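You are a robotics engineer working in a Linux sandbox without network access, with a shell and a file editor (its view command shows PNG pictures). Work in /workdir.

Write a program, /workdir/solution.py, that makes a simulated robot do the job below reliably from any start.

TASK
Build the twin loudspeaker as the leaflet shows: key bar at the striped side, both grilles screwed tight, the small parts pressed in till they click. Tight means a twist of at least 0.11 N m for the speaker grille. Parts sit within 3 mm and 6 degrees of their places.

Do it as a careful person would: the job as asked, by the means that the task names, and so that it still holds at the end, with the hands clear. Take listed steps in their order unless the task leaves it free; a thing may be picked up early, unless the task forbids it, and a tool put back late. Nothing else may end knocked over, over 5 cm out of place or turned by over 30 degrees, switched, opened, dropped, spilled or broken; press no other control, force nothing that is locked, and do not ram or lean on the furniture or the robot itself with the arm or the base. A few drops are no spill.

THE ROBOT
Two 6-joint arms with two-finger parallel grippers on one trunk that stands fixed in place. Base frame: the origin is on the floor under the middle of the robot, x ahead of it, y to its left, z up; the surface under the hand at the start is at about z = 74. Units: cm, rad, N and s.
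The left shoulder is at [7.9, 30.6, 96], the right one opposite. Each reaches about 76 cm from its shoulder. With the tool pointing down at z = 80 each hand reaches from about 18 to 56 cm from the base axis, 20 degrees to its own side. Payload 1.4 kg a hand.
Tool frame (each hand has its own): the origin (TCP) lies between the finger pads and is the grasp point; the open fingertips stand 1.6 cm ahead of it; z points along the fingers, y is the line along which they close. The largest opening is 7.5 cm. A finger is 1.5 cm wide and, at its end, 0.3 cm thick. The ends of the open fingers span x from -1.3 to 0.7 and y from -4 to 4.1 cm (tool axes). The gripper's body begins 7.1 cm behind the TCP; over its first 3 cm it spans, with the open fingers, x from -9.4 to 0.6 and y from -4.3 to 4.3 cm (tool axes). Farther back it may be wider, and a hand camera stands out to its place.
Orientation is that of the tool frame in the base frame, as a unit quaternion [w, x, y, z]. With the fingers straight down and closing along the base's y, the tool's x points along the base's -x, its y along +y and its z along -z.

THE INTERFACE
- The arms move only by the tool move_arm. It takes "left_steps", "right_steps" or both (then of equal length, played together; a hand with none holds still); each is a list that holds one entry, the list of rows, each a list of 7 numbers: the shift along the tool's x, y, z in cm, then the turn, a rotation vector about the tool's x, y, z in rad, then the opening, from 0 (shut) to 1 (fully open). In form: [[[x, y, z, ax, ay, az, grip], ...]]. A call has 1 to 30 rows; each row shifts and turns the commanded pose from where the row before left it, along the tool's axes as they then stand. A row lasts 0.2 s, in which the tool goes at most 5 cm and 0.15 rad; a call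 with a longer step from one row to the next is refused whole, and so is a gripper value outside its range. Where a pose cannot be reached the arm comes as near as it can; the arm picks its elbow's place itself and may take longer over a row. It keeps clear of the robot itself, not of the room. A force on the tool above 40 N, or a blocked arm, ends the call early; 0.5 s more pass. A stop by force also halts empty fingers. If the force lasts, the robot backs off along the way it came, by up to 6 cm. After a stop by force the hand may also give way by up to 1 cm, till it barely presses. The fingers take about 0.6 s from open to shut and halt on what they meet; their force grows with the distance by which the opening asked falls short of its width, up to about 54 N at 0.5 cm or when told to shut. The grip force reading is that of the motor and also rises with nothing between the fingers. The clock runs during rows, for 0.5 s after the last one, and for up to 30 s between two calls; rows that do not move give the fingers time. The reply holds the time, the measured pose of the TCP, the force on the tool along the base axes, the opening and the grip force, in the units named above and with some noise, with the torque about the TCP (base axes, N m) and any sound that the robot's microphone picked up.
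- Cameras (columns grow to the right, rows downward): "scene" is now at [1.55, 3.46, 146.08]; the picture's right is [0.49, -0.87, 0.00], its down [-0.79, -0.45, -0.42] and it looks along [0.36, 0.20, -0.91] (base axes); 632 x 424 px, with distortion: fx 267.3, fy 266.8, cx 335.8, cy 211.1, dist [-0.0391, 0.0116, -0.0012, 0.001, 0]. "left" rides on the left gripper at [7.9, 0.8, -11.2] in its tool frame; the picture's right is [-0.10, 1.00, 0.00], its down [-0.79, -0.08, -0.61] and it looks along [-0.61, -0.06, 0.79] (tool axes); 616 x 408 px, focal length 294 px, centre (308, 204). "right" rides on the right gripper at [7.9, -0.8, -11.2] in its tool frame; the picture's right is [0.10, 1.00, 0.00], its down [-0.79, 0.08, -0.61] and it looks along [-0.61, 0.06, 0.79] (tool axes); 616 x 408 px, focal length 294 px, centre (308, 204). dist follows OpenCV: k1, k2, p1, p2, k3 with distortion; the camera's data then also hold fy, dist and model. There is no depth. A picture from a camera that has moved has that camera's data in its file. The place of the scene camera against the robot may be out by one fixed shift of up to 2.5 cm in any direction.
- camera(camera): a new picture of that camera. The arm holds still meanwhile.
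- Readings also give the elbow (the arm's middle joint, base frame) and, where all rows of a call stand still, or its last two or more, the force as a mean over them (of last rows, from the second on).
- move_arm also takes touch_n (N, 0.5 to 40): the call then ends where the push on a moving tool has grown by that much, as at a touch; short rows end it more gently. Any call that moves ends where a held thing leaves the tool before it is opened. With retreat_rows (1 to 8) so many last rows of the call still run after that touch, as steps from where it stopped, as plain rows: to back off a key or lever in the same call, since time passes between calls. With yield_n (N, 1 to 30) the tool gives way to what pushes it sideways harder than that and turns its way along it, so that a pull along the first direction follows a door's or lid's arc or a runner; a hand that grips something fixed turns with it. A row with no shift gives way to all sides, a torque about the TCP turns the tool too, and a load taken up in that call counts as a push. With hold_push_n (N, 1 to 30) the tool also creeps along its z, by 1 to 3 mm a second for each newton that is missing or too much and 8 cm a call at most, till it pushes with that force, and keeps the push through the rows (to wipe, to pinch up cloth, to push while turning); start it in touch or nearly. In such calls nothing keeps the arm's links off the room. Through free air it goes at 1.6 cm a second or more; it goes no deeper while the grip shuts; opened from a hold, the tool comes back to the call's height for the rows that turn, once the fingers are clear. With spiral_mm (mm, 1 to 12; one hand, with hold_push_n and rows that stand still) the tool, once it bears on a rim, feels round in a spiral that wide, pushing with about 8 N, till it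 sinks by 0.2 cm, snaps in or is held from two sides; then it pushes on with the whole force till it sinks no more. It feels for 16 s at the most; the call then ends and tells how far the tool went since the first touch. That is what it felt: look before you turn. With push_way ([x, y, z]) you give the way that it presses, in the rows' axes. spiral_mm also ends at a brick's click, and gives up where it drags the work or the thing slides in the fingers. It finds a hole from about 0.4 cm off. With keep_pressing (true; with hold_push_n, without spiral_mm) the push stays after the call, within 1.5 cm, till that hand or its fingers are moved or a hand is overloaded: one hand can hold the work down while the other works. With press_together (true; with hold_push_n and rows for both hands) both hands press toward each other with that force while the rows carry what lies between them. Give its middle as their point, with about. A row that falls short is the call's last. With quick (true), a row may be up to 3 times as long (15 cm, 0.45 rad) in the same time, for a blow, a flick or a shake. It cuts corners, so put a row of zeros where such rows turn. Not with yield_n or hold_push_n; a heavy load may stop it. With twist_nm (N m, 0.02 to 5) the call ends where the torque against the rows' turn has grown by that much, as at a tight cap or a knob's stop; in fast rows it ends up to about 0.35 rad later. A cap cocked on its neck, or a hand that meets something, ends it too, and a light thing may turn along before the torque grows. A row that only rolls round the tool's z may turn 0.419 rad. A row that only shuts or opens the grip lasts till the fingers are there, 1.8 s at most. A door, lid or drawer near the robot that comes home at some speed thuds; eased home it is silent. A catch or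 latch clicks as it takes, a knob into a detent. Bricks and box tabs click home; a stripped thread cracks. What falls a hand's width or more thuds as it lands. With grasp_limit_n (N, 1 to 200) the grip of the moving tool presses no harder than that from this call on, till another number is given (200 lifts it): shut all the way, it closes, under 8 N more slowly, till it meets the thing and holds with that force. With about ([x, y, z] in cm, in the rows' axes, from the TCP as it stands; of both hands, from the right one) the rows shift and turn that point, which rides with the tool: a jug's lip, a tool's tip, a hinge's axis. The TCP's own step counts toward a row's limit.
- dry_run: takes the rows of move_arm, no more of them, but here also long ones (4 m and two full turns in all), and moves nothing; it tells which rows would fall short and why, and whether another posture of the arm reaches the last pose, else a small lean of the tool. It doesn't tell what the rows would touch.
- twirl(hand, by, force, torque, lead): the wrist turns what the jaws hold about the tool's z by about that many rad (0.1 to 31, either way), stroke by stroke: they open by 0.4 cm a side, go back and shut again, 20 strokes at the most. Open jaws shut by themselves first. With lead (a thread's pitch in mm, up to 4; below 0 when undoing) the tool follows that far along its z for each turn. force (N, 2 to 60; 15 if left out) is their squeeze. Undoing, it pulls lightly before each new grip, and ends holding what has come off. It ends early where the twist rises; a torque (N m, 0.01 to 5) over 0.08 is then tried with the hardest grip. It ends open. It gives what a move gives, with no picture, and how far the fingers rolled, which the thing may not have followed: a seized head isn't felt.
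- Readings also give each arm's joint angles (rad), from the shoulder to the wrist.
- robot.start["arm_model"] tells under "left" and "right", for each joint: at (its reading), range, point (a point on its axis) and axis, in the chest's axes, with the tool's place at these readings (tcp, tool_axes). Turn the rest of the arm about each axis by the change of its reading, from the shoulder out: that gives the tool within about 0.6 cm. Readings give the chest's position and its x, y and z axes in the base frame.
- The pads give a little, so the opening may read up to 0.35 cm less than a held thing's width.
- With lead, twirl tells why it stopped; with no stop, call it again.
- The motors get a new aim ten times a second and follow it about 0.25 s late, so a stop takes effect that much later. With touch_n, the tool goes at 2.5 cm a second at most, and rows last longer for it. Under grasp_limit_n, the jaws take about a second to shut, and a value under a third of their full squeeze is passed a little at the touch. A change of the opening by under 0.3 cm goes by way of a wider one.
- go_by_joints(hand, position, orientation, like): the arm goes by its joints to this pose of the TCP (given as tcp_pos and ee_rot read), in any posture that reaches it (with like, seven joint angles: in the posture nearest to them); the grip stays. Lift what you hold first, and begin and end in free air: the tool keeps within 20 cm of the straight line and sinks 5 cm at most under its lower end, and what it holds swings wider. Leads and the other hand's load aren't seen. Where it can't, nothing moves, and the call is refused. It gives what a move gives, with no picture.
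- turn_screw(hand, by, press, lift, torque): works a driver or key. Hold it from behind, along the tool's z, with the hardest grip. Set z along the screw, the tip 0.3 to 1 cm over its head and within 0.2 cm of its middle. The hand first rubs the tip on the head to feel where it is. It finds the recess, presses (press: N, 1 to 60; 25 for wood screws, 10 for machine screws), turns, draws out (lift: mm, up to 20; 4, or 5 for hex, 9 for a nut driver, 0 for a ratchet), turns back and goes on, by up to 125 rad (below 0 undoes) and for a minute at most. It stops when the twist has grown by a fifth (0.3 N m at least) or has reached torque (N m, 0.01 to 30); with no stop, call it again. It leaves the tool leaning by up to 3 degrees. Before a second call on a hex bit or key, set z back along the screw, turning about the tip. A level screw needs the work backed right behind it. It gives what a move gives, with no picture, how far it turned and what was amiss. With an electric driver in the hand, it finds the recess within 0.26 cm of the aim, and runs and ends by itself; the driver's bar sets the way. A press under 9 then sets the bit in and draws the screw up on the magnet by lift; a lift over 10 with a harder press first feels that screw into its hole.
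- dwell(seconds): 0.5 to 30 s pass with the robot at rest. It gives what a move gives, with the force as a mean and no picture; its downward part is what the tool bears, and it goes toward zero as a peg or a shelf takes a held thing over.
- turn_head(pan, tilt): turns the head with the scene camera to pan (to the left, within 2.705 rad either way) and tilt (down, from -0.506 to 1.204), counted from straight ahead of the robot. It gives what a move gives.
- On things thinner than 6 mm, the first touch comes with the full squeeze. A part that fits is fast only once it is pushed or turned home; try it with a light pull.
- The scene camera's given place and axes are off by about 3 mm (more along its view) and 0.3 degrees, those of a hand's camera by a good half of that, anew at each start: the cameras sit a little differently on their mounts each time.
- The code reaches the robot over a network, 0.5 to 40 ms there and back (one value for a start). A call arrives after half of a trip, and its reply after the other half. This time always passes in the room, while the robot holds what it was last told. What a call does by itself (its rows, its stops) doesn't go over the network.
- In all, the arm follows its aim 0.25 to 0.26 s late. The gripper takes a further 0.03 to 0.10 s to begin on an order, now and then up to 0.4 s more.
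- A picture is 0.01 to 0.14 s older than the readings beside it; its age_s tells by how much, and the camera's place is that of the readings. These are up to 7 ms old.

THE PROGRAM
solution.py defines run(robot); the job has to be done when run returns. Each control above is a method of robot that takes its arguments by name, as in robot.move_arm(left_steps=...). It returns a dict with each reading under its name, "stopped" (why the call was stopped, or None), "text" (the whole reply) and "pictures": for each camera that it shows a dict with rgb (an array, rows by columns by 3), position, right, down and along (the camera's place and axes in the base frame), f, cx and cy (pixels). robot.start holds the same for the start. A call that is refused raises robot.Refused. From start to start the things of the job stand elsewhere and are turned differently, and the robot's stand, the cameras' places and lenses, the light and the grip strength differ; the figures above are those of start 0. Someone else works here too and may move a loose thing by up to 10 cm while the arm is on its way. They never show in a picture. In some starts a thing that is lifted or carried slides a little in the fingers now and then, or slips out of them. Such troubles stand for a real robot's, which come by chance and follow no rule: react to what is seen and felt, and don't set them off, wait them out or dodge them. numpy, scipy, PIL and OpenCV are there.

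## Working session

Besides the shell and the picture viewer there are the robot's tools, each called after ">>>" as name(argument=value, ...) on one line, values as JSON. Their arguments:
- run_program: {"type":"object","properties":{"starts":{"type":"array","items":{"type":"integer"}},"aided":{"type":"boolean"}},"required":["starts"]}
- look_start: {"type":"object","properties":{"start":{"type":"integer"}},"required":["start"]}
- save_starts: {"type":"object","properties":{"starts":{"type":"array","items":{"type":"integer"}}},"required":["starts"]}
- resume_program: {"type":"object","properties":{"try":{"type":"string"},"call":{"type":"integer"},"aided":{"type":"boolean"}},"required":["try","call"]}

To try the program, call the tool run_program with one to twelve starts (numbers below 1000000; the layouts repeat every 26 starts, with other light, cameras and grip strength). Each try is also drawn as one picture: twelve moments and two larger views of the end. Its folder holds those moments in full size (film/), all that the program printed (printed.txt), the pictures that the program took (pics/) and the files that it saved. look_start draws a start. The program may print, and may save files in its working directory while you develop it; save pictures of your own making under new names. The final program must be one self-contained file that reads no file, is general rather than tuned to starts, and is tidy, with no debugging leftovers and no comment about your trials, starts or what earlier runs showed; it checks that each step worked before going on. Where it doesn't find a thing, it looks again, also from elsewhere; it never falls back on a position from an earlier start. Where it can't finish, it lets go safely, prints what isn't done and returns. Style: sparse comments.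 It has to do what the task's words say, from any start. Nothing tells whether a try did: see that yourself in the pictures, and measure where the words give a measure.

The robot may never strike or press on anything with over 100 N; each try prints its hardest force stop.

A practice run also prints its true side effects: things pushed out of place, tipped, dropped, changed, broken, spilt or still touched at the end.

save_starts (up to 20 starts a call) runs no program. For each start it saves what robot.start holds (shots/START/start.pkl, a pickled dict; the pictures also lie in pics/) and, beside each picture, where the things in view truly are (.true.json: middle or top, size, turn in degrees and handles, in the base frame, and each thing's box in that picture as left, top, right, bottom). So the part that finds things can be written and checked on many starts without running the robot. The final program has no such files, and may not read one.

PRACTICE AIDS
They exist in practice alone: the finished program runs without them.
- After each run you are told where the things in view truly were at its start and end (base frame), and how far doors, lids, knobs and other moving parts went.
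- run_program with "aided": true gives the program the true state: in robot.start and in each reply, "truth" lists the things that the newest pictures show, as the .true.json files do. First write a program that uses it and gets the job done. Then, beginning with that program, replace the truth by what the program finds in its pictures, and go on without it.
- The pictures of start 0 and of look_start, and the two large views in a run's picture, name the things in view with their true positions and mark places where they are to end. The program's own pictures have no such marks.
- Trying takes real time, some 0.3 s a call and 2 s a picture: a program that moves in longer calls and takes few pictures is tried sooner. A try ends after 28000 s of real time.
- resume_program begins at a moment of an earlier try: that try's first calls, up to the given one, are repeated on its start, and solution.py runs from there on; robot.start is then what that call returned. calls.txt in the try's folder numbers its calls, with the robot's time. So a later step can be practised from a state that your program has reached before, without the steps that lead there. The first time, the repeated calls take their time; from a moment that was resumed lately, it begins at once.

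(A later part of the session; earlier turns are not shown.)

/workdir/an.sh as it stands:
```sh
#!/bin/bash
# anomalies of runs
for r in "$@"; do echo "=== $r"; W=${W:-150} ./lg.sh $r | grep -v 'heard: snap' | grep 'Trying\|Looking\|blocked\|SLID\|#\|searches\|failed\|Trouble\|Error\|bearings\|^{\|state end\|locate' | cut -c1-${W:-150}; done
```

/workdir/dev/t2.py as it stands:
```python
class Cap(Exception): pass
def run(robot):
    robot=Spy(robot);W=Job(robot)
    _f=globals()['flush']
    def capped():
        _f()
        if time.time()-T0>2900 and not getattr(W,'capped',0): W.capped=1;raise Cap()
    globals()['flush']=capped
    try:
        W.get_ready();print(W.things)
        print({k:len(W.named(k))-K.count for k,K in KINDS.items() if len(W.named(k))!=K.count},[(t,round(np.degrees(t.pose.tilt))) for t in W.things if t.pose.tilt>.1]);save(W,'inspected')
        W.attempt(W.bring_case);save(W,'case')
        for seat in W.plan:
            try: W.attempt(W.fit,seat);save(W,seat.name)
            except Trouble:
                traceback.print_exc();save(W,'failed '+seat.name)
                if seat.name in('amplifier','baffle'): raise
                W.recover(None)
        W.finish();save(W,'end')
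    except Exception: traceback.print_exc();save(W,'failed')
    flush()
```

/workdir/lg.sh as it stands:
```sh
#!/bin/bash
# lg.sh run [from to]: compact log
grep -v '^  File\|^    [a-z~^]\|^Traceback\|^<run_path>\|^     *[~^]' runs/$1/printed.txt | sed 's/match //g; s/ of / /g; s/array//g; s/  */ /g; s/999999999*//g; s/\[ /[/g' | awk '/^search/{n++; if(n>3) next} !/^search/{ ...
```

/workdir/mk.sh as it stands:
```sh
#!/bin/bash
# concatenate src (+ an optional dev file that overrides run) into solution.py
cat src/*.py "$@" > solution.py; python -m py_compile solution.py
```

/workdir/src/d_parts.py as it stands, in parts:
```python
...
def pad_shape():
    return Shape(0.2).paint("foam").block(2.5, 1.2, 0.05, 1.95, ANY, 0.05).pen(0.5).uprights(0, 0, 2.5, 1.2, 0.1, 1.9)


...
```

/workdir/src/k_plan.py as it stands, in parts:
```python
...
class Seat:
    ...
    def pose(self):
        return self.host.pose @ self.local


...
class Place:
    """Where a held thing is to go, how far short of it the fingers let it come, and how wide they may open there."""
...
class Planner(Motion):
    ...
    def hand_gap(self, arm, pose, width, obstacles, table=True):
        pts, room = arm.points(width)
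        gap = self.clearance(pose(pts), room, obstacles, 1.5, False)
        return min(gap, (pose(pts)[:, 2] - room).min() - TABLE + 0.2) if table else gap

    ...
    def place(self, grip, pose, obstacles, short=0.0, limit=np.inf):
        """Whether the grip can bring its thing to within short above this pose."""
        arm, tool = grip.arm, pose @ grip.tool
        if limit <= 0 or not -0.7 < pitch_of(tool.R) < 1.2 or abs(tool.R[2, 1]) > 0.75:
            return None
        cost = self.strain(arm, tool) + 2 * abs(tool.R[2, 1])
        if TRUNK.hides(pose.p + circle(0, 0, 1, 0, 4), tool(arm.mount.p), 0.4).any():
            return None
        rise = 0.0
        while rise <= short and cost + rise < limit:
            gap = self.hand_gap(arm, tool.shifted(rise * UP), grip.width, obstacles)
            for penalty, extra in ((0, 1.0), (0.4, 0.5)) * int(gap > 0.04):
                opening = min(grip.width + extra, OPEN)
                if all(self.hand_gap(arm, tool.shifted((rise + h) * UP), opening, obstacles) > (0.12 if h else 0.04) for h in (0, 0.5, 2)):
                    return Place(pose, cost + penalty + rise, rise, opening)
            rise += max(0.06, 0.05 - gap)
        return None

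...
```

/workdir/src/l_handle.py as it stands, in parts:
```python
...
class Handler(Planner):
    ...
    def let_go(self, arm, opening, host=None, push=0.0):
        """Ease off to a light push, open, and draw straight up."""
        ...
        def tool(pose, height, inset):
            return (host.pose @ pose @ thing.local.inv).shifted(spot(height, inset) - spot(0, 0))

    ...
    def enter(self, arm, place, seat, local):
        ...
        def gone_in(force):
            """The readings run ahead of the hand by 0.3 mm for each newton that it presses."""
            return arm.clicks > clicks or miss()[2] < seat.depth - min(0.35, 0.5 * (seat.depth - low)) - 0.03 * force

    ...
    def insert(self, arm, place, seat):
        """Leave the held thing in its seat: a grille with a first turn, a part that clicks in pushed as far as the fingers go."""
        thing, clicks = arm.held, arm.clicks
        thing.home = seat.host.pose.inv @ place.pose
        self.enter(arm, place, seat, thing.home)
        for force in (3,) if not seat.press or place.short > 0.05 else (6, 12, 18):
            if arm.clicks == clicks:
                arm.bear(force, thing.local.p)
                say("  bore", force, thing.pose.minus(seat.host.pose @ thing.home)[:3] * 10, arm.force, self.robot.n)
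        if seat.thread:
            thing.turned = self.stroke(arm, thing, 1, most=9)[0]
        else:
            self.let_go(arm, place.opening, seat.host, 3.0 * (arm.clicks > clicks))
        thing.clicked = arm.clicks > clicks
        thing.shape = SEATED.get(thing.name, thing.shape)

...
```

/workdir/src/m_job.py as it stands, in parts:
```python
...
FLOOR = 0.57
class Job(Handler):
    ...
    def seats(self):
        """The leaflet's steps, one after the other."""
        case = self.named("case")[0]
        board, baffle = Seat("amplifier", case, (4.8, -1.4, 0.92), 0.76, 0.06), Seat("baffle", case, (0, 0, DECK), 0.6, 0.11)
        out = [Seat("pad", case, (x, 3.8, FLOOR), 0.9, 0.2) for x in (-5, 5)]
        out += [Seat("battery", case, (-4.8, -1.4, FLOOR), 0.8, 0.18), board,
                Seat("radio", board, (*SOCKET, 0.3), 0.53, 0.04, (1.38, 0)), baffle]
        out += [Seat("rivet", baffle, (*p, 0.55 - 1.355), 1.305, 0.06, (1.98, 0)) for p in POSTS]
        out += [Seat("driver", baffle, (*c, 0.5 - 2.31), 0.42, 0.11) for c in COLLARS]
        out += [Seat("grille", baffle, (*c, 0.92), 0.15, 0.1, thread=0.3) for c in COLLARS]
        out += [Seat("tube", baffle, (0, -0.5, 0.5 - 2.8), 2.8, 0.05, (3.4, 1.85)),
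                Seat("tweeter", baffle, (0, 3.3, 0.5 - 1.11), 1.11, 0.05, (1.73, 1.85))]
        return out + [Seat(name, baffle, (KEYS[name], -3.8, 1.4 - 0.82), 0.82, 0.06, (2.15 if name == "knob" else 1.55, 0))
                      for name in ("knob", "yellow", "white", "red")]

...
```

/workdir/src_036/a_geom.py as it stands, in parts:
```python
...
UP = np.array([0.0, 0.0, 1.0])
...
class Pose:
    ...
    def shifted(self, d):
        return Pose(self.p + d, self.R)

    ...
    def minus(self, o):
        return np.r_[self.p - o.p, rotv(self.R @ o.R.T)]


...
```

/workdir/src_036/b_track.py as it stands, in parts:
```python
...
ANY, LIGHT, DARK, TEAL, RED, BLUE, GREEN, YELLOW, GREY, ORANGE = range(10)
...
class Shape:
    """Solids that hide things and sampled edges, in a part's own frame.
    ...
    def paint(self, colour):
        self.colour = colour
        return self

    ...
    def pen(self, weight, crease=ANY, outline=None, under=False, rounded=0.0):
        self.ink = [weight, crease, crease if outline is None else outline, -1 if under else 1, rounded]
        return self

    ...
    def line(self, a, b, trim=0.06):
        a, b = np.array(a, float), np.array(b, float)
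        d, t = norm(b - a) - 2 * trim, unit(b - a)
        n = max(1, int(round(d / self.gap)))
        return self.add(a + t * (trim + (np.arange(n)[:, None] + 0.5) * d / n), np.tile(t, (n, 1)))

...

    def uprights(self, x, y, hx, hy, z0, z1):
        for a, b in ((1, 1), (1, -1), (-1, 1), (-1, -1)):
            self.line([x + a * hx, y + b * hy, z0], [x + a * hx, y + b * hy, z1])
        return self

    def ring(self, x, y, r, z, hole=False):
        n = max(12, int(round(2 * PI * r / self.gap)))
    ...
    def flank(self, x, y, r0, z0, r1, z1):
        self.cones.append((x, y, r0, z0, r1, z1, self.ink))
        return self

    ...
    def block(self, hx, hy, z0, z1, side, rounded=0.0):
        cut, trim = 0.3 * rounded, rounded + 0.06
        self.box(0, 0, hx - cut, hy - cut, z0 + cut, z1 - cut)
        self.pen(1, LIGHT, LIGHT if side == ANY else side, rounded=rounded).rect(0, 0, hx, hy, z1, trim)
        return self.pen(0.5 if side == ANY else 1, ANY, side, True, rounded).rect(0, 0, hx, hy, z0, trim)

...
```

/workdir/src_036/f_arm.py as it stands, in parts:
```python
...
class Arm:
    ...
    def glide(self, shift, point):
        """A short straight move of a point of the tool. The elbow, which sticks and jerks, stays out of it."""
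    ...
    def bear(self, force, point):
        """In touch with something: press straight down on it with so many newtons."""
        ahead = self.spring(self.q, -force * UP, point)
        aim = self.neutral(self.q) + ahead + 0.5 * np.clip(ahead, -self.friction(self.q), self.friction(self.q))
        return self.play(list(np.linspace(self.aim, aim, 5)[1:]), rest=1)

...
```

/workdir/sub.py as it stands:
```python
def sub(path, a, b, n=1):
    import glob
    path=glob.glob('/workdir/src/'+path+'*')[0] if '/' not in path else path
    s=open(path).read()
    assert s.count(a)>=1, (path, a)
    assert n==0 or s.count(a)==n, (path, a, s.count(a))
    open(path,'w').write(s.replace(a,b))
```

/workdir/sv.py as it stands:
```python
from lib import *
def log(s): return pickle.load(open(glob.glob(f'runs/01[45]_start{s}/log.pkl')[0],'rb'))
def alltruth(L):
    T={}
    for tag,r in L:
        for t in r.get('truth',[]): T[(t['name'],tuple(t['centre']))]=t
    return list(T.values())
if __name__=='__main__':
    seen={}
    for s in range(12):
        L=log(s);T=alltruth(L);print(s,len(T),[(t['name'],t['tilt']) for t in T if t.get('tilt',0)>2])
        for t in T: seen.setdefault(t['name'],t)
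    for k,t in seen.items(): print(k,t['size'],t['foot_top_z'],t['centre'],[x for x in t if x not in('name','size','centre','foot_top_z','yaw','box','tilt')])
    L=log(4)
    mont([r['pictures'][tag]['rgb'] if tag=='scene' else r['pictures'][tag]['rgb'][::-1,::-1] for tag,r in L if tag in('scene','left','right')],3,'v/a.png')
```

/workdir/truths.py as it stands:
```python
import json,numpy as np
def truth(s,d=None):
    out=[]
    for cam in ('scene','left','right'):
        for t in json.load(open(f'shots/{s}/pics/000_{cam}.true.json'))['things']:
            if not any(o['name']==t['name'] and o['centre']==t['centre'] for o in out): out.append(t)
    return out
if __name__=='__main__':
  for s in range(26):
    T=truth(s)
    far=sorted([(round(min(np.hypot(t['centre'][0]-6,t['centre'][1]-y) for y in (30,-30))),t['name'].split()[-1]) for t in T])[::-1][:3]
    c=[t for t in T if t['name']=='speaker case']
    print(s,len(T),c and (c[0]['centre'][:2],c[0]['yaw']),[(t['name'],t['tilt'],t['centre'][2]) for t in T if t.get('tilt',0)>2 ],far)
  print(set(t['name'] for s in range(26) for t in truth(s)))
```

```bash
cd /workdir && cp -r src src_037 && cat > e8.py <<'EOF'
from sub import sub
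sub('d_', '''    return Shape(0.2).paint("foam").block(2.5, 1.2, 0.05, 1.95, ANY, 0.05).pen(0.5).uprights(0, 0, 2.5, 1.2, 0.1, 1.9)
''', '''    S = Shape(0.2).paint("foam").block(2.5, 1.2, 0.05, 1.95, ANY, 0.05).pen(0.5)
    for a in (1, -1):
        for b in (1, -1):
            S.flank(a * 2.35, b * 1.05, 0.15, 0.15, 0.15, 1.85)
    return S
''')
sub('b_', '''    def uprights(self, x, y, hx, hy, z0, z1):
        for a, b in ((1, 1), (1, -1), (-1, 1), (-1, -1)):
            self.line([x + a * hx, y + b * hy, z0], [x + a * hx, y + b * hy, z1])
        return self

''', '')
sub('m_', '(x, 3.8, FLOOR), 0.9, 0.2)', '(x, 3.8, FLOOR), 0.76, 0.2)')
sub('k_', '''                    return Place(pose, cost + penalty + rise, rise, opening)
''', '''                    beside = self.hand_gap(arm, tool.shifted((rise + 0.5) * UP), grip.width, obstacles)
                    return Place(pose, cost + penalty + rise + 6 * max(0.3 - beside, 0), rise, opening)
''')
sub('l_', 'min(0.35, 0.5 * (seat.depth - low))', 'min(0.35, 0.5 * (seat.depth - max(low, 0.15 * bool(seat.press))))')
sub('l_', '''        else:
            self.let_go(arm, place.opening, seat.host, 3.0 * (arm.clicks > clicks))
''', '''        elif arm.clicks > clicks:
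            self.let_go(arm, place.opening, seat.host, 3.0)
        else:
            if seat.press and thing.pose.minus(seat.pose)[2] < 0.25:
                arm.bear(0, thing.local.p)
                arm.glide(0.15 * UP, thing.local.p)
            self.let_go(arm, place.opening, seat.host)
''')
EOF
python e8.py && sed -i 's/lambda \*a,\*\*k: print(\*a) if a\[0\]!=.fit. or float(a\[-1\].split()\[1\])>3 else 0/lambda *a,**k: print(*a) if a[0]!="fit" or float(a[-1].split()[1])>3 or a[1].name in ("pad","battery") else 0/' p1.py && time python p1.py 1 5 16 23 2>&1 | cut -c1-150
```

```text
===== 1 [case at 63.1, -4.6] -93.0
case to [36. 14. 74.] -92.74107640413646 [baffle at 43.7, 15.5] cost 13.8
shift baffle at 43.7, 15.5 left pitch 10 [35.5 40.  74. ] tilt 0
shift case at 63.1, -4.6 right pitch 33 [36. 14. 74.] tilt 0
      askew 0 back 11.5 open 2.0 cost 4.8
fit pad at 54.6, 31.9 left pitch 33 cost 1.6 short 0.0
shift pad at 65.9, 39.1 left pitch 33 [52. 28. 74.] tilt 0
fit pad at 52.0, 28.0 left pitch 33 cost 1.3 short 0.0
     9.5s
fit battery at 60.2, 13.3 left pitch 26 cost 1.0 short 0.0
shift amplifier at 48.5, 41.5 left pitch 10 [50.1 38.3 74. ] tilt 0
shift rivet at 46.7, -9.3 right pitch 10 [34. -4. 74.] tilt 0
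     6.5s
shift rivet at 38.2, -30.0 right pitch 10 [34. -6. 74.] tilt 0
     5.4s
shift rivet at 64.8, -46.0 right pitch 33 [ 48. -32.  74.] tilt 0
shift driver at 45.2, -14.6 left pitch 26 [48. 32. 74.] tilt 0
     6.9s
shift driver at 72.7, -45.7 right pitch 52 [ 44. -32.  74.] tilt 0
     3.2s
shift grille at 47.7, -42.1 right pitch 10 [ 36. -12.  74.] tilt 0
     4.4s
shift knob at 67.4, -39.5 right pitch 33 [ 48. -38.  74.] tilt 0
shift yellow at 58.2, -55.1 right pitch 26 [ 44. -50.  74.] tilt 0
===== 5 [case at 54.7, 17.0] -90.0
case to [38. 14. 74.] -14.575902817237393 [driver at 36.0, 14.0] cost 7.7
shift driver at 36.0, 14.0 left pitch 10 [48. 42. 74.] tilt 0
shift case at 54.7, 17.0 left pitch 10 [38. 14. 74.] tilt 0
      askew 0 back 11.3 open 2.0 cost 3.2
fit pad at 36.1, 60.3 left pitch 10 cost 0.3 short 0.0
fit pad at 61.4, 39.5 left pitch 33 cost 1.7 short 0.0
fit battery at 64.6, 26.2 left pitch 26 cost 1.8 short 0.1
shift amplifier at 63.9, 58.0 left pitch 40 [41.9 56.3 74. ] tilt 0
      askew 0 back 1.6 open 2.6 cost 4.9
shift rivet at 67.3, -10.5 right pitch 40 [30.  0. 74.] tilt 0
     4.8s
shift driver at 67.4, -0.3 left pitch 52 [38. 30. 74.] tilt 0
     6.7s
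shift grille at 55.8, -27.1 right pitch 10 [30. -0. 74.] tilt 0
shift tweeter at 60.1, -19.6 right pitch 18 [32. -4. 74.] tilt 0
     3.2s
shift white at 62.0, -10.1 right pitch 26 [36. -0. 74.] tilt 0
     3.1s
shift red at 68.6, 8.6 left pitch 46 [48. 26. 74.] tilt 0
     5.1s
===== 16 [case at 52.4, 3.5] -89.0
case to [36. 14. 74.] -29.000000000000004 [] cost 4.3
shift case at 52.4, 3.5 left pitch 10 [36. 14. 74.] tilt 0
      askew 0 back 11.3 open 2.0 cost 3.2
fit pad at 51.5, 50.4 left pitch 10 cost 0.3 short 0.0
fit pad at 65.3, 39.3 left pitch 33 cost 1.6 short 0.0
fit battery at 33.8, 46.3 left pitch 10 cost 0.1 short 0.0
shift amplifier at 63.0, 26.8 left pitch 40 [46.1 46.3 74. ] tilt 0
shift rivet at 43.2, -28.1 right pitch 10 [26. -8. 74.] tilt 0
     5.1s
shift rivet at 67.6, 12.0 left pitch 40 [48. 24. 74.] tilt 0
shift rivet at 63.3, -1.3 left pitch 40 [48. 24. 74.] tilt 0
===== 23 [case at 53.0, 10.0] -90.0
case to [28. -4. 74.] -75.0 [grille at 32.2, -8.5] cost 6.0
shift grille at 32.2, -8.5 right pitch 10 [ 48. -20.  74.] tilt 0
shift case at 53.0, 10.0 right pitch 26 [28. -4. 74.] tilt 0
      askew 0 back 12.0 open 2.0 cost 4.4
fit pad at 29.6, 28.6 left pitch -0 cost 0.8 short 0.0
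fit pad at 56.2, 40.5 left pitch 10 cost 0.8 short 0.0
fit battery at 32.2, 15.3 left pitch 10 cost 0.2 short 0.0
shift amplifier at 65.0, 27.5 left pitch 52 [32.2 55.8 74. ] tilt 0
      askew 0 back 0.0 open 4.0 cost 2.8
shift rivet at 65.4, 5.3 left pitch 40 [ 44. -10.  74.] tilt 0
shift tube at 62.3, -16.7 right pitch 26 [ 48. -22.  74.] tilt 0
real	2m16.295s
user	2m16.250s
sys	0m0.256s
```

```bash
cd /workdir && diff -r src_037 src | head -70 && ./mk.sh dev/dbg.py dev/t2.py && tail -5 solution.py
```

```text
diff -r src_037/b_track.py src/b_track.py
56,60d55
<     def uprights(self, x, y, hx, hy, z0, z1):
<         for a, b in ((1, 1), (1, -1), (-1, 1), (-1, -1)):
<             self.line([x + a * hx, y + b * hy, z0], [x + a * hx, y + b * hy, z1])
<         return self
< 
diff -r src_037/d_parts.py src/d_parts.py
102c102,106
<     return Shape(0.2).paint("foam").block(2.5, 1.2, 0.05, 1.95, ANY, 0.05).pen(0.5).uprights(0, 0, 2.5, 1.2, 0.1, 1.9)
---
>     S = Shape(0.2).paint("foam").block(2.5, 1.2, 0.05, 1.95, ANY, 0.05).pen(0.5)
>     for a in (1, -1):
>         for b in (1, -1):
>             S.flank(a * 2.35, b * 1.05, 0.15, 0.15, 0.15, 1.85)
>     return S
diff -r src_037/k_plan.py src/k_plan.py
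154c154,155
<                     return Place(pose, cost + penalty + rise, rise, opening)
---
>                     beside = self.hand_gap(arm, tool.shifted((rise + 0.5) * UP), grip.width, obstacles)
>                     return Place(pose, cost + penalty + rise + 6 * max(0.3 - beside, 0), rise, opening)
diff -r src_037/l_handle.py src/l_handle.py
216c216
<             return arm.clicks > clicks or miss()[2] < seat.depth - min(0.35, 0.5 * (seat.depth - low)) - 0.03 * force
---
>             return arm.clicks > clicks or miss()[2] < seat.depth - min(0.35, 0.5 * (seat.depth - max(low, 0.15 * bool(seat.press)))) - 0.03 * force
283a284,285
>         elif arm.clicks > clicks:
>             self.let_go(arm, place.opening, seat.host, 3.0)
285c287,290
<             self.let_go(arm, place.opening, seat.host, 3.0 * (arm.clicks > clicks))
---
>             if seat.press and thing.pose.minus(seat.pose)[2] < 0.25:
>                 arm.bear(0, thing.local.p)
>                 arm.glide(0.15 * UP, thing.local.p)
>             self.let_go(arm, place.opening, seat.host)
diff -r src_037/m_job.py src/m_job.py
15c15
<         out = [Seat("pad", case, (x, 3.8, FLOOR), 0.9, 0.2) for x in (-5, 5)]
---
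>         out = [Seat("pad", case, (x, 3.8, FLOOR), 0.76, 0.2) for x in (-5, 5)]
                if seat.name in('amplifier','baffle'): raise
                W.recover(None)
        W.finish();save(W,'end')
    except Exception: traceback.print_exc();save(W,'failed')
    flush()
```

>>> run_program(starts=[134,139,142,143])

```text
start 134: the program ran to its end; ended at 2044 s after 1349 calls; force stops 0; side effects: none; picture: runs/041_start134/film.png
truly, at the start (base frame, cm): speaker case middle [54.5, 14.0, 76.5], turned 98.0 degrees; battery pack middle [70.8, 52.0, 74.9], turned -24.0 degrees; amplifier board middle [34.8, 60.5, 74.7], turned -75.0 degrees; damping pad middle [53.8, 67.7, 75.0], turned -171.0 degrees; damping pad middle [64.8, 35.5, 75.0], turned -56.0 degrees; baffle plate middle [45.3, 40.7, 74.7], turned -17.0 degrees; speaker driver middle [28.0, -9.6, 75.5], turned 24.0 degrees; speaker driver middle [28.1, 9.9, 75.5], turned -101.0 degrees; radio module middle [73.7, -4.4, 74.7], turned 28.0 degrees; push rivet middle [44.6, 13.0, 75.0], turned -139.0 degrees; push rivet middle [43.0, 18.0, 75.0], turned 21.0 degrees; speaker grille middle [41.0, -24.0, 74.6], turned 87.0 degrees; speaker grille middle [50.9, -25.5, 74.6], turned -40.0 degrees; tweeter middle [70.7, -18.4, 75.1], turned 7.0 degrees; red button middle [38.3, 13.1, 74.8], turned 38.0 degrees; white button middle [41.6, -5.2, 74.8], turned 63.0 degrees
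truly, at the end (base frame, cm): speaker case middle [29.6, 5.7, 76.5], turned 90.0 degrees; baffle plate middle [29.7, 5.7, 79.1], turned 90.0 degrees; push rivet middle [34.1, -4.2, 78.6], turned -165.0 degrees; push rivet middle [25.3, -4.2, 78.6], turned -20.0 degrees; push rivet middle [34.0, 15.6, 78.6], turned -171.0 degrees; push rivet middle [25.2, 15.6, 78.6], turned 78.0 degrees; speaker grille middle [28.5, -0.7, 79.6], turned -50.0 degrees; speaker grille middle [28.5, 12.1, 79.6], turned -160.0 degrees; tweeter middle [26.4, 5.7, 78.8], turned 40.0 degrees; bass tube middle [30.2, 5.7, 77.8], turned -82.0 degrees; red button middle [33.5, 0.7, 79.8], turned 19.0 degrees; white button middle [33.5, 3.5, 79.8], turned 64.0 degrees; yellow button middle [33.5, 6.3, 79.8], turned -169.0 degrees; volume knob middle [33.5, 10.3, 80.1], turned 30.0 degrees
55] 1281
  lowered [-0.08  0.27  0.72] [0.51 0.58 0.55] to 0.6999999999999995 1282
  bore 3 [-0.    0.42  0.55] [ 0.8 -0.6  3.1] 1283
   hosts [match 0.73 of 205, match 0.81 of 147] [0, 10]  seated? [match 0.86 of 59, match 0.84 of 56] [2, 5] [array([ 5.6,  4.2, 10.8,  0.6, -4.1, -0. ]), array([ 4.9,  4. , 10.2,  0.8, -2.2,  0. ])] 1290
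  pressed 2 [-0.04  0.57  2.3 ] [-1.8  0.7  1.8] 1296
  pressed 7 [-0.27  1.    1.19] [-0.1  0.6  6.9] 1298
  #1299 move_arm heard: snap
  pressed 13 [-0.31  1.33 -0.5 ] [ 0.6 -0.4 13. ] 1299
   hosts [match 0.73 of 203, match 0.81 of 166] [0, 9]  seated? [match 0.85 of 53, match 0.84 of 53] [1, 1] [array([ 4.1,  2.9,  7.7, -0.1, -1.4,  0. ]), array([ 3.7,  2.9,  7.6,  0.2, -0.2,  0. ])] 1302
== state white after call 1302 real 2125 s, cpu 255
fit red at 38.6, 13.1 left pitch -0 cost 0.4 short 0.1
  grip miss [ 0.37  0.14 -0.52]  width 1.28 of 1.4 23.6 1311
   hosts [match 0.84 of 178, match 0.87 of 162] [1, 11]   held match 0.88 of 34 0 [ 0.24 -0.01  2.63] [ -0.35  -0.45 -19.3 ]  1315
   hosts [match 0.85 of 184, match 0.87 of 127] [3, 12]   held match 0.82 of 35 0 [ 0.24 -0.01  2.63] [ -0.17  -0.21 -19.89]  1320
  aligned [ 0.43  0.09 10.79] [-0.23 -0.14 -0.67] 1320
  lowered [-0.26  0.65  1.09] [ 0.19  0.31 -0.66] to 0.6999999999999995 1321
  down [-0.09  0.24  1.03] [ 0.16  0.27 -0.67] 1322
  bore 3 [-0.1   0.31  0.8 ] [-2.4  1.6  2.5] 1323
   hosts [match 0.88 of 204, match 0.84 of 138] [1, 8]  seated? [match 0.78 of 37, match 0.66 of 50] [0, 2] [array([ 0.4,  0.5,  3.1,  1.2,  0.9, -0. ]), array([-0.8, -0.7,  0.6, -0.6,  1.7,  0. ])] 1330
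   hosts [match 0.79 of 191, match 0.84 of 122] [2, 6]  locate match 0.77 of 38 [-4.95 -3.7   0.89] [  -0.1     2.47 -108.5 ] 1332
   hosts [match 0.86 of 243, match 0.72 of 141] [3, 5]  locate match 0.70 of 52 [-4.96 -3.88  0.74] [  -0.27   -3.2  -108.49] 1334
   hosts [match 0.66 of 234, match 0.78 of 141] [2, 6]  locate match 0.59 of 53 [-4.96 -3.84  0.74] [   0.62   -1.22 -108.51] 1336
  pressed 2 [ 0.67 -0.6   2.99] [ 1.2 -1.5  2.7] 1341
  pressed 7 [ 0.8  -0.43  1.85] [-0.6  0.7  6.6] 1343
  #1344 move_arm heard: snap
  pressed 13 [ 0.09 -0.12  0.1 ] [-1.8  2.4 13.7] 1344
   hosts [match 0.66 of 235, match 0.77 of 141] [0, 6]  seated? [match 0.58 of 63, match 0.63 of 51] [11, 0] [array([  9.9,  -6.8,  15. ,   3.2, -11.9,  -0. ]), array([ 0.6, -0.6,  1.5,  0.4,  0.3,  0. ])] 1347
== state red after call 1347 real 2188 s, cpu 258
== state end after call 1349 real 2192 s, cpu 258

start 139: the program ran to its end; ended at 1990 s after 1362 calls; force stops 0; side effects: none; picture: runs/041_start139/film.png
truly, at the start (base frame, cm): speaker case middle [57.0, 14.8, 76.5], turned 0.0 degrees; battery pack middle [68.4, 47.3, 74.9], turned -63.0 degrees; amplifier board middle [47.3, 51.7, 74.7], turned 67.0 degrees; damping pad middle [65.3, 57.4, 75.0], turned -124.0 degrees; damping pad middle [29.9, 55.0, 75.0], turned 13.0 degrees; baffle plate middle [42.3, 33.2, 74.7], turned 33.0 degrees; speaker driver middle [35.2, 3.6, 75.5], turned -30.0 degrees; speaker driver middle [77.1, -8.5, 75.5], turned -32.0 degrees; radio module middle [46.5, -11.0, 74.9], turned -66.0 degrees; push rivet middle [41.2, -3.6, 75.0], turned -141.0 degrees; push rivet middle [26.1, -1.0, 75.0], turned 35.0 degrees; push rivet middle [27.8, -26.9, 75.0], turned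 -50.0 degrees; push rivet middle [42.7, 6.8, 75.0], turned -14.0 degrees; speaker grille middle [36.1, -17.1, 74.6], turned 172.0 degrees; speaker grille middle [39.4, -35.5, 74.6], turned -167.0 degrees; tweeter middle [65.6, -1.2, 75.1], turned 82.0 degrees
truly, at the end (base frame, cm): speaker case middle [35.7, 14.1, 76.5], turned 15.0 degrees; baffle plate middle [35.7, 14.1, 79.1], turned 15.0 degrees; speaker driver middle [78.1, -8.1, 75.5], turned -9.0 degrees; push rivet middle [27.3, 7.3, 78.6], turned -148.0 degrees; push rivet middle [25.0, 15.8, 78.6], turned 54.0 degrees; push rivet middle [46.4, 12.3, 78.6], turned 2.0 degrees; push rivet middle [44.2, 20.8, 78.6], turned 4.0 degrees; speaker grille middle [41.6, 16.8, 79.6], turned 29.0 degrees; speaker grille middle [29.3, 13.6, 79.6], turned 69.0 degrees; tweeter middle [34.9, 17.2, 78.8], turned 126.0 degrees; bass tube middle [35.9, 13.6, 77.8], turned -4.0 degrees; red button middle [31.9, 9.1, 79.8], turned 86.0 degrees; white button middle [34.6, 9.8, 79.8], turned 130.0 degrees; yellow button middle [37.3, 10.5, 79.8], turned 133.0 degrees; volume knob middle [41.2, 11.6, 80.1], turned -91.0 degrees
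 0 [ 0.22 -0.01  2.44] [ 0.48 -0.3  31.64]  1279
  blocked [1.62 2.6  6.94] [ 0.49 -0.27  0.58] 1279
   hosts [match 0.81 of 275, match 0.93 of 180] [1, 0]   held match 0.76 of 37 0 [ 0.22 -0.01  2.44] [ 0.22 -0.05 31.84]  1282
  aligned [-0.35  0.2  11.23] [ 0.18 -0.1   0.79] 1282
  lowered [-0.15  0.15  1.93] [0.01 0.01 0.83] to 0.6999999999999995 1283
  bore 3 [-0.28 -0.06  0.34] [3.  4.1 5.3] 1284
   hosts [match 0.81 of 304, match 0.92 of 177] [1, 1]  seated? [match 0.75 of 62, match 0.77 of 59] [17, 3] [array([-9.5, -7.7, 19.1, 14.4, -8.6,  0. ]), array([-4.3, -4.4,  8.3, -1.3, -0.3,  0. ])] 1291
  pressed 2 [-0.36 -0.74  1.64] [3.  3.9 4.1] 1297
  #1298 move_arm heard: snap
  pressed 7 [-0.31 -0.9  -0.24] [2.8 3.2 8. ] 1298
   hosts [match 0.81 of 289, match 0.91 of 187] [0, 1]  seated? [match 0.89 of 54, match 0.88 of 54] [1, 2] [array([-3.6, -3.6,  6.7, -1.1,  0.7,  0. ]), array([-3.2, -3.1,  6.2, -0.2,  0.1, -0. ])] 1301
== state white after call 1301 real 2102 s, cpu 261
shift red at 63.9, 29.2 left pitch 26 [48. 30. 74.] tilt 0
  grip miss [ 0.47  0.72 -0.53]  width 1.27 of 1.4 18.9 1314
   held match 0.66 of 46 0 [ 0.53 -0.    2.22] [ 0.04 -1.24  0.66]  1318
  set down [ 0.07 -0.01 -0.13] [ 0.08 -0.1   0.  ]
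fit red at 48.1, 30.0 left pitch 10 cost 0.2 short 0.1
  grip miss [-0.08 -0.05  0.3 ]  width 1.29 of 1.4 18.7 1333
   hosts [match 0.76 of 265, match 0.76 of 185] [1, 0]   held match 0.70 of 39 1 [ 0.29 -0.01  2.33] [ -0.74  -0.75 -37.67]  1337
   hosts [match 0.76 of 236, match 0.76 of 153] [2, 0]   held match 0.83 of 32 0 [ 0.3  -0.01  2.34] [ -0.24   0.18 -37.38]  1341
  aligned [ 0.16  0.14 11.36] [-0.21  0.13  0.36] 1341
  lowered [-0.08 -0.76  1.61] [-0.11  0.74  0.33] to 0.6999999999999995 1342
  bore 3 [-0.03 -0.49  1.44] [ 0.2 -0.2  3.8] 1343
   hosts [match 0.76 of 276, match 0.73 of 136] [1, 2]  seated? [match 0.61 of 52, match 0.60 of 52] [0, 0] [array([ 0.3, -0.6,  0.9, -1.4, -0.4,  0. ]), array([-0.1,  0.2,  1.8, -0.4, -0.1, -0. ])] 1350
  pressed 2 [-0.08 -0.03  3.01] [ 0.8 -0.4  4. ] 1355
  pressed 7 [-0.75  0.51  1.78] [ 1.  -0.5  7.4] 1357
  #1358 move_arm heard: snap
  pressed 13 [-1.    0.93  0.58] [-1.4  1.6 12.8] 1358
   hosts [match 0.75 of 275, match 0.74 of 141] [0, 2]  seated? [match 0.47 of 63, match 0.57 of 52] [5, 0] [array([-6.4,  9.3, 14. ,  6. ,  3.7, -0. ]), array([-1.1,  1.7,  3.5, -0. ,  0.2,  0. ])] 1361
== state red after call 1361 real 2184 s, cpu 264
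== state end after call 1362 real 2187 s, cpu 264

start 142: the program ran to its end; ended at 1801 s after 1296 calls; force stops 0; side effects: none; picture: runs/041_start142/film.png
truly, at the start (base frame, cm): speaker case middle [54.7, 5.9, 76.5], turned 107.0 degrees; battery pack middle [35.7, 7.5, 74.9], turned 141.0 degrees; amplifier board middle [54.1, 38.2, 74.7], turned -38.0 degrees; damping pad middle [41.5, 16.5, 75.0], turned 121.0 degrees; damping pad middle [51.6, 23.0, 75.0], turned 77.0 degrees; baffle plate middle [35.7, 41.3, 74.7], turned 70.0 degrees; speaker driver middle [36.4, -20.1, 75.5], turned 43.0 degrees; speaker driver middle [29.7, -5.0, 75.5], turned 50.0 degrees; radio module middle [77.7, -34.1, 74.7], turned 137.0 degrees; push rivet middle [45.6, -21.5, 75.0], turned 25.0 degrees; push rivet middle [35.4, -40.6, 75.0], turned -140.0 degrees; push rivet middle [65.0, -18.7, 75.0], turned -135.0 degrees; push rivet middle [62.0, -11.0, 75.0], turned 153.0 degrees; speaker grille middle [43.5, -29.3, 74.6], turned 131.0 degrees; speaker grille middle [56.5, -47.0, 74.6], turned 143.0 degrees; tweeter middle [27.9, -33.1, 75.1], turned 142.0 degrees
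truly, at the end (base frame, cm): speaker case middle [30.0, -0.1, 76.5], turned 92.0 degrees; battery pack middle [31.6, -4.9, 75.5], turned 92.0 degrees; baffle plate middle [30.0, -0.1, 79.1], turned 92.0 degrees; speaker driver middle [28.7, 6.3, 78.1], turned 80.0 degrees; speaker driver middle [29.0, -6.6, 78.1], turned 47.0 degrees; radio module middle [79.6, -34.3, 74.6], turned 123.0 degrees; push rivet middle [25.9, -10.2, 78.6], turned 57.0 degrees; push rivet middle [34.7, -9.9, 78.6], turned -85.0 degrees; push rivet middle [34.1, 9.9, 78.6], turned -112.0 degrees; push rivet middle [25.3, 9.6, 78.6], turned 155.0 degrees; speaker grille middle [29.1, -6.5, 79.6], turned -5.0 degrees; speaker grille middle [28.6, 6.2, 79.6], turned 40.0 degrees; tweeter middle [26.7, -0.2, 78.8], turned -121.0 degrees; bass tube middle [30.5, -0.1, 77.8], turned -137.0 degrees; red button middle [34.0, -5.0, 79.8], turned -7.0 degrees; white button middle [33.9, -2.2, 79.8], turned -95.0 degrees
te yellow after call 1222 real 1945 s, cpu 272
fit white at 38.4, -1.7 right pitch 0 cost 0.4 short 0.1
  grip miss [-0.53 -0.26 -0.34]  width 1.28 of 1.4 19.8 1230
   hosts [match 0.88 of 226, match 0.94 of 188] [0, 1]   held match 0.78 of 33 3 [-0.18  0.01  2.46] [ 1.12 -1.21  3.57]  1234
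   hosts [match 0.88 of 233, match 0.94 of 151] [1, 1]   held match 0.78 of 32 0 [-0.19  0.01  2.45] [-0.07 -0.05  2.35]  1238
  aligned [ 0.07 -0.1  10.62] [-0.08 -0.1  -1.57] 1238
  lowered [ 0.23 -0.15 -0.34] [-0.44  0.22 -1.62] to 0.6999999999999995 1239
  bore 3 [ 0.77  0.34 -0.67] [-0.7 -1.4  2.3] 1240
   hosts [match 0.88 of 249, match 0.92 of 169] [1, 5]  seated? [match 0.86 of 54, match 0.85 of 55] [2, 4] [array([-3.9,  3.1,  9.1,  1.5,  3.5,  0. ]), array([-3.3,  2.8,  8.6,  1. ,  1.8, -0. ])] 1247
  pressed 2 [-0.06 -0.01  2.07] [ 0.  -0.3  3.6] 1253
  pressed 7 [-0.13 -0.35  0.63] [1.2 2.  7.8] 1255
  #1256 move_arm heard: snap
  pressed 13 [-0.08 -0.24 -0.76] [ 0.2  0.8 13.1] 1256
   hosts [match 0.87 of 238, match 0.86 of 181] [0, 4]  seated? [match 0.90 of 54, match 0.89 of 54] [1, 1] [array([-3.6,  3.3,  6.8,  0.9,  1.1,  0. ]), array([-3.2,  3. ,  6.4,  0.3,  0.3, -0. ])] 1259
== state white after call 1259 real 1998 s, cpu 275
fit red at 41.7, -37.4 right pitch 10 cost 0.2 short 0.1
  grip miss [0.3  0.58 0.13]  width 1.27 of 1.4 20.4 1268
   hosts [match 0.86 of 237, match 0.86 of 166] [0, 6]   held match 0.81 of 37 1 [ 0.27 -0.02  2.41] [ 0.14  0.13 53.66]  1272
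   hosts [match 0.87 of 218, match 0.90 of 111] [1, 6]   held match 0.89 of 31 0 [ 0.27 -0.02  2.41] [-0.35  0.16 55.8 ]  1276
  aligned [-0.06 -0.13 10.5 ] [-0.37 -0.07  2.24] 1276
  lowered [ 0.04 -0.12  1.89] [-0.67  0.3   2.23] to 0.6999999999999995 1277
  bore 3 [-0.17 -0.23  1.49] [ 0.2 -0.6  3.7] 1278
   hosts [match 0.87 of 250, match 0.83 of 120] [0, 4]  seated? [match 0.84 of 51, match 0.83 of 51] [0, 1] [array([ 1.5, -0.9, -0.1, -0.3, -2.4,  0. ]), array([ 0.8, -0.7,  0.5, -0.6, -1. ,  0. ])] 1285
  pressed 2 [-0.55 -0.89  1.89] [1.9 2.5 3.7] 1290
  pressed 7 [-1.04 -1.21  0.56] [-0.5 -0.8  6.4] 1291
  #1292 move_arm heard: snap
  pressed 13 [-0.88 -1.11 -0.93] [-0.2 -0.4 12.7] 1292
   hosts [match 0.86 of 257, match 0.86 of 118] [1, 4]  seated? [match 0.80 of 47, match 0.80 of 51] [0, 1] [array([ 0.7, -0.7, -0.3, -0.4, -1.8, -0. ]), array([-0.2, -0. ,  0.7,  0.1, -0.3,  0. ])] 1295
== state red after call 1295 real 2049 s, cpu 276
== state end after call 1296 real 2052 s, cpu 276

start 143: the program ran to its end; ended at 1877 s after 1292 calls; force stops 0; side effects: none; picture: runs/041_start143/film.png
truly, at the start (base frame, cm): speaker case middle [55.6, 7.7, 76.5], turned -64.0 degrees; battery pack middle [57.3, 45.6, 74.9], turned -87.0 degrees; amplifier board middle [46.1, 44.7, 74.7], turned -96.0 degrees; damping pad middle [47.6, 53.1, 75.0], turned 104.0 degrees; damping pad middle [67.2, 26.5, 75.0], turned -163.0 degrees; baffle plate middle [36.8, 24.5, 74.7], turned 99.0 degrees; speaker driver middle [35.9, -35.9, 75.5], turned -89.0 degrees; speaker driver middle [78.1, -35.3, 75.5], turned 87.0 degrees; radio module middle [44.0, -36.0, 74.7], turned 76.0 degrees; push rivet middle [32.9, -7.9, 75.0], turned -5.0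 degrees; push rivet middle [51.7, -16.6, 75.0], turned -161.0 degrees; push rivet middle [54.5, -43.4, 75.0], turned -120.0 degrees; push rivet middle [43.5, -18.4, 75.0], turned -93.0 degrees; speaker grille middle [34.4, -17.8, 74.6], turned -100.0 degrees; speaker grille middle [50.5, -37.0, 74.6], turned -76.0 degrees; bass tube middle [40.3, -25.5, 75.7], turned -38.0 degrees
truly, at the end (base frame, cm): speaker case middle [40.1, 21.6, 76.5], turned -49.0 degrees; baffle plate middle [40.2, 21.6, 79.1], turned -50.0 degrees; push rivet middle [37.0, 32.0, 78.6], turned 53.0 degrees; push rivet middle [49.9, 16.9, 78.6], turned -100.0 degrees; push rivet middle [43.2, 11.2, 78.6], turned -38.0 degrees; push rivet middle [30.4, 26.2, 78.6], turned -25.0 degrees; speaker grille middle [36.9, 27.2, 79.6], turned 134.0 degrees; speaker grille middle [45.3, 17.5, 79.6], turned -176.0 degrees; tweeter middle [42.7, 23.7, 78.8], turned -27.0 degrees; bass tube middle [39.8, 21.3, 77.8], turned 52.0 degrees; red button middle [34.0, 22.9, 79.8], turned 66.0 degrees; white button middle [35.9, 20.8, 79.8], turned 85.0 degrees; yellow button middle [37.7, 18.7, 79.8], turned 86.0 degrees; volume knob middle [40.3, 15.6, 80.1], turned -83.0 degrees
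of 40 2 [0.56 0.   2.45] [-1.08 -2.47 17.58]  1199
   hosts [match 0.79 of 242, match 0.93 of 180] [1, 1]   held match 0.81 of 40 0 [0.56 0.   2.45] [-0.16 -0.23 17.8 ]  1202
  aligned [ 0.33 -0.37 11.13] [-0.14 -0.25 -0.01] 1202
  lowered [-0.23  0.22  1.21] [ 0.18  0.49 -0.01] to 0.6999999999999995 1203
  bore 3 [-0.43  0.18  0.92] [ 0.7 -0.8  3.5] 1204
   hosts [match 0.79 of 252, match 0.92 of 179] [1, 1]  seated? [match 0.87 of 58, match 0.86 of 58] [2, 7] [array([-6.4, -2.7, 10.3,  0.3,  4.1,  0. ]), array([-6. , -2.8, 10. , -0.6,  3. , -0. ])] 1211
  pressed 2 [0.03 0.02 2.35] [ 1.8 -1.   3.2] 1216
  pressed 7 [-0.49  0.17  1.28] [ 1.  -0.1  6.6] 1218
  #1219 move_arm heard: snap
  pressed 13 [-0.1   0.16 -0.05] [-1.  -0.6 12.4] 1219
   hosts [match 0.78 of 252, match 0.92 of 182] [0, 1]  seated? [match 0.87 of 54, match 0.85 of 54] [1, 1] [array([-4.2, -1.8,  6.4,  0.5,  1.8,  0. ]), array([-3.6, -1.7,  5.9, -0. ,  0.3, -0. ])] 1222
== state white after call 1222 real 1963 s, cpu 160
shift red at 50.7, -11.8 right pitch 10 [38.  2. 74.] tilt 0
  grip miss [-0.16 -0.74 -0.1 ]  width 1.29 of 1.4 23.2 1234
   held match 0.87 of 38 1 [ 0.48 -0.01  2.39] [-0.34 -0.34 22.75]  1238
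  set down [ 1.57  2.28 -0.14] [ 0.34 -0.32  0.01]
fit red at 38.2, 2.3 left pitch 10 cost 0.4 short 0.1
  grip miss [-0.45 -0.16  0.16]  width 1.23 of 1.4 22.1 1260
   hosts [match 0.81 of 273, match 0.94 of 136] [2, 1]   held match 0.82 of 37 0 [ 0.45 -0.    2.39] [-0.16  0.04 49.58]  1264
   hosts [match 0.80 of 265, match 0.91 of 102] [1, 1]   held match 0.85 of 37 0 [ 0.46 -0.01  2.39] [ 0.44  0.78 49.67]  1269
  aligned [ 0.19  0.   10.75] [ 0.04  0.87 -0.35] 1269
  lowered [-0.27  0.09  1.43] [ 0.21  1.71 -0.33] to 0.6999999999999995 1270
  bore 3 [-0.32  0.11  1.39] [ 1.1 -0.7  4. ] 1271
   hosts [match 0.80 of 281, match 0.86 of 109] [0, 3]  seated? [match 0.80 of 53, match 0.78 of 53] [0, 2] [array([ 2.1,  1.5, -1.2,  1. , -2.4, -0. ]), array([ 1.6,  1.2, -0.7,  0.3, -1.6, -0. ])] 1278
  pressed 2 [0.53 0.15 2.78] [ 0.6 -0.5  3.5] 1285
  pressed 7 [0.09 0.49 1.64] [1.9 0.  7.3] 1287
  #1288 move_arm heard: snap
  pressed 13 [0.34 0.22 0.18] [ 1.6 -0.1 11.2] 1288
   hosts [match 0.80 of 285, match 0.86 of 104] [0, 3]  seated? [match 0.63 of 65, match 0.75 of 52] [39, 0] [array([-13.4,  -7.8,  29.7,  13. , -21.7,  -0. ]), array([-0.6, -0.3,  1.4, -0.1, -0.2, -0. ])] 1291
== state red after call 1291 real 2057 s, cpu 163
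== state end after call 1292 real 2059 s, cpu 163
```

```bash
cd /workdir && W=140 ./an.sh 041_start134 041_start139 041_start142 041_start143
```

```text
=== 041_start134
bearings True 2803 38
bearings True 0 74
{} [(yellow at 46.0, -12.8, 177)]
 blocked [0.91 2.13 13.07] [-0.19 -0.7 1.74] 566
 blocked [0.55 1.28 13. ] [-0.15 -0.74 1.89] 576
 #604 move_arm heard: pop
 SLID 0.60 44 held 0.78 41 7 [1.18 0.01 0.77] [68.21 -22.98 -19.16] 1162
 hosts [0.87 196, 0.79 264] [0, 1] locate 0.69 49 [-0.53 -3.17 2.96] [2.31 -1.51 155.46] 1216
 hosts [0.75 212, 0.71 235] [2, 1] locate 0.09 64 [-0.53 -3.16 2.95] [2.24 -1.46 155.46] 1219
 hosts [0.75 271, 0.69 274] [1, 2] locate 0.11 59 [-0.53 -3.16 2.95] [2.22 -1.45 155.46] 1221
 hosts [0.71 130, 0.69 279] [2, 0] locate 0.12 55 [-0.53 -3.16 2.96] [2.24 -1.46 155.46] 1223
 hosts [0.84 120, 0.62 226] [0, 1] locate 0.10 69 [-0.53 -3.16 2.95] [2.24 -1.46 155.46] 1225
Looking for the yellow again.
 hosts [0.76 208, 0.71 232] [1, 0] locate 0.63 49 [0.61 -4.04 0.71] [-1.32 10.15 155.31] 1228
 hosts [0.74 266, 0.80 205] [2, 3] locate 0.56 57 [0.66 -3.97 0.73] [-1.82 6.56 155.43] 1230
 hosts [0.78 231, 0.88 235] [1, 1] locate 0.68 53 [0.67 -4. 0.71] [-3.25 8.01 155.32] 1232
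 hosts [0.79 191, 0.84 122] [2, 6] locate 0.77 38 [-4.95 -3.7 0.89] [-0.1 2.47 -108.5 ] 1332
 hosts [0.86 243, 0.72 141] [3, 5] locate 0.70 52 [-4.96 -3.88 0.74] [-0.27 -3.2 -108.49] 1334
 hosts [0.66 234, 0.78 141] [2, 6] locate 0.59 53 [-4.96 -3.84 0.74] [0.62 -1.22 -108.51] 1336
== state end after call 1349 real 2192 s, cpu 258
=== 041_start139
bearings True 0 45
{} [(radio at 46.7, -11.1, 35)]
Looking for the case again.
 blocked [2.16 -0.93 12.98] [-0.13 -0.33 -0.11] 485
Looking for the driver again.
Trying again: no way to fit the driver.
Trying again: no way to fit the driver.
Trying again: no way to fit the driver.
Trying again: no way to fit the driver.
Trying again: no way to fit the driver.
Trying again: no way to fit the driver.
Trying again: no way to fit the driver.
Trying again: no way to fit the driver.
Trying again: no way to fit the driver.
Trying again: no way to fit the driver.
Trying again: no way to fit the driver.
== state failed driver after call 778 real 1317 s, cpu 236
 blocked [1.62 2.6 6.94] [0.49 -0.27 0.58] 1279
== state end after call 1362 real 2187 s, cpu 264
=== 041_start142
bearings True 0 39
{} []
 hosts [0.78 291] [1] SLID 0.13 192 held 0.50 206 1 [-0.16 -0. 2.43] [-1.41 2.25 91.96] 246
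 blocked [1.83 -2.6 7.69] [-1.86 -1.06 0.15] 267
Looking for the radio again.
Looking for the radio again.
Trying again: no way to fit the radio.
Trying again: no way to fit the radio.
Trying again: no way to fit the radio.
Trying again: no way to fit the radio.
Trying again: no way to fit the radio.
Trying again: no way to fit the radio.
Trying again: no way to fit the radio.
Trying again: no way to fit the radio.
Trying again: no way to fit the radio.
Trying again: no way to fit the radio.
== state failed radio after call 533 real 946 s, cpu 230
 blocked [1.73 1.91 8.14] [-0.22 0.5 -0.41] 1191
 blocked [1.77 2.11 7.87] [-0.32 0.7 -0.38] 1199
== state end after call 1296 real 2052 s, cpu 276
=== 041_start143
bearings True 0 40
{} []
Looking for the radio again.
 hosts [0.76 233, 0.92 224] [2, 0] locate 0.84 39 [0.72 -3.9 0.62] [-4.94 -0.74 68.89] 1169
 hosts [0.81 346, 0.93 233] [2, 1] locate 0.69 55 [0.61 -3.9 0.7 ] [-2.38 0.3 68.94] 1171
 hosts [0.78 229, 0.90 234] [5, 1] locate 0.82 38 [0.59 -3.88 0.68] [-1.86 0.65 68.95] 1173
== state end after call 1292 real 2059 s, cpu 163
```

```bash
cd /workdir && for r in 041_start139 041_start142 041_start143; do echo "=== $r"; grep -n 'driver at 7\|radio at 7\|Looking for the \(driver\|radio\)' runs/$r/printed.txt | cut -c1-150 | head; done; W=170 ./lg.sh 041_start139 | grep -n 'driver' | head -30
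```

```text
=== 041_start139
31:[leaflet at 82.9, 19.7, case at 57.4, 14.7, rack at 51.9, -8.4, baffle at 43.0, 32.8, battery at 69.0, 47.4, pad at 65.8, 57.6, pad at 30.3, 55.0, 
198:shift driver at 77.1, -8.7 right pitch 61 [34. -2. 74.] tilt 0
200:Looking for the driver again.
207:<run_path>.Lost: driver at 77.2, -8.7
=== 041_start142
25:[leaflet at 81.1, -1.9, case at 54.8, 5.9, rack at 54.0, -20.0, baffle at 36.3, 41.2, pad at 51.7, 23.1, amplifier at 54.6, 38.1, battery at 35.8, 
96:shift radio at 77.3, -34.2 right pitch 56 [44. 16. 74.] tilt 0
98:Looking for the radio again.
105:<run_path>.Lost: radio at 77.4, -34.2
121:shift radio at 78.9, -34.0 right pitch 60 [44.   15.43 74.09] tilt 38
123:Looking for the radio again.
130:<run_path>.Lost: radio at 78.8, -34.0
=== 041_start143
25:[leaflet at 85.5, -6.5, case at 55.7, 8.3, rack at 59.4, -19.4, baffle at 37.3, 25.0, amplifier at 45.8, 45.1, pad at 47.3, 53.7, battery at 57.2, 
85:Looking for the radio again.
212:shift driver at 78.5, -34.7 right pitch 61 [36. -6. 74.] tilt 0
9: rethink driver [35.72 3.45] 0 1 m0.82 margin 24 157 ['0.82/0.89'] [('driver', 58)]
18: rethink driver [77.56 -8.66] 0 1 m0.84 margin 73 103 ['0.84/0.51'] [('driver', 180)]
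181:fit driver at 35.6, 3.5 left pitch 10 cost 0.5 short 0.3
190:== state driver after call 559 real 938 s, cpu 125
191:shift driver at 77.1, -8.7 right pitch 61 [34. -2. 74.] tilt 0
193:Looking for the driver again.
195:search ['driver'] [75. -9. 74.8] 4.73
196: rethink driver [78.48 -8.29] 0 1 m0.82 margin 53 77 ['0.82/0.48'] [('driver', 62)]
197: rethink driver [78.44 -8.29] 0 2 m0.79 margin 84 148 ['0.82/0.48', '0.75/0.54'] [('driver', 68)]
198: rethink driver [78.45 -8.28] 0 1 m0.73 margin 40 75 ['0.73/0.55'] [('driver', 68)]
199: rethink driver [78.45 -8.31] 0 2 m0.74 margin 76 145 ['0.73/0.55', '0.74/0.56'] [('driver', 68)]
200: rethink driver [78.44 -8.29] 0 1 m0.76 margin 46 79 ['0.76/0.56'] [('driver', 68)]
201: rethink driver [78.43 -8.28] 0 2 m0.76 margin 84 150 ['0.76/0.56', '0.76/0.53'] [('driver', 69)]
202: rethink driver [78.42 -8.31] 0 1 m0.74 margin 43 76 ['0.74/0.54'] [('driver', 68)]
203: rethink driver [78.44 -8.3 ] 0 2 m0.75 margin 76 146 ['0.75/0.54', '0.75/0.54'] [('driver', 67)]
204: rethink driver [78.46 -8.31] 0 1 m0.76 margin 48 75 ['0.76/0.50'] [('driver', 180)]
205: rethink driver [78.44 -8.31] 0 2 m0.77 margin 81 148 ['0.76/0.50', '0.78/0.55'] [('driver', 68)]
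206:Trying again: no way to fit the driver.
208: rethink driver [78.41 -8.29] 0 1 m0.75 margin 42 75 ['0.75/0.52'] [('driver', 67)]
209: rethink driver [78.46 -8.28] 0 2 m0.74 margin 76 143 ['0.75/0.52', '0.73/0.53'] [('driver', 68)]
210: rethink driver [78.41 -8.29] 0 1 m0.74 margin 42 78 ['0.74/0.57'] [('driver', 69)]
211: rethink driver [78.48 -8.3 ] 0 2 m0.75 margin 80 151 ['0.74/0.57', '0.76/0.57'] [('driver', 68)]
212: rethink driver [78.45 -8.31] 0 1 m0.77 margin 43 78 ['0.77/0.53'] [('driver', 68)]
213: rethink driver [78.48 -8.29] 0 2 m0.77 margin 79 148 ['0.77/0.53', '0.76/0.55'] [('driver', 69)]
214: rethink driver [78.45 -8.3 ] 0 1 m0.75 margin 42 79 ['0.75/0.57'] [('driver', 69)]
215: rethink driver [78.46 -8.31] 0 2 m0.76 margin 79 150 ['0.75/0.57', '0.77/0.55'] [('driver', 68)]
216:Trying again: no way to fit the driver.
218: rethink driver [78.42 -8.27] 0 1 m0.72 margin 42 76 ['0.72/0.56'] [('driver', 69)]
219: rethink driver [78.48 -8.3 ] 0 2 m0.73 margin 78 144 ['0.72/0.56', '0.74/0.53'] [('driver', 69)]
220: rethink driver [78.45 -8.27] 0 1 m0.73 margin 41 77 ['0.73/0.55'] [('driver', 67)]
```

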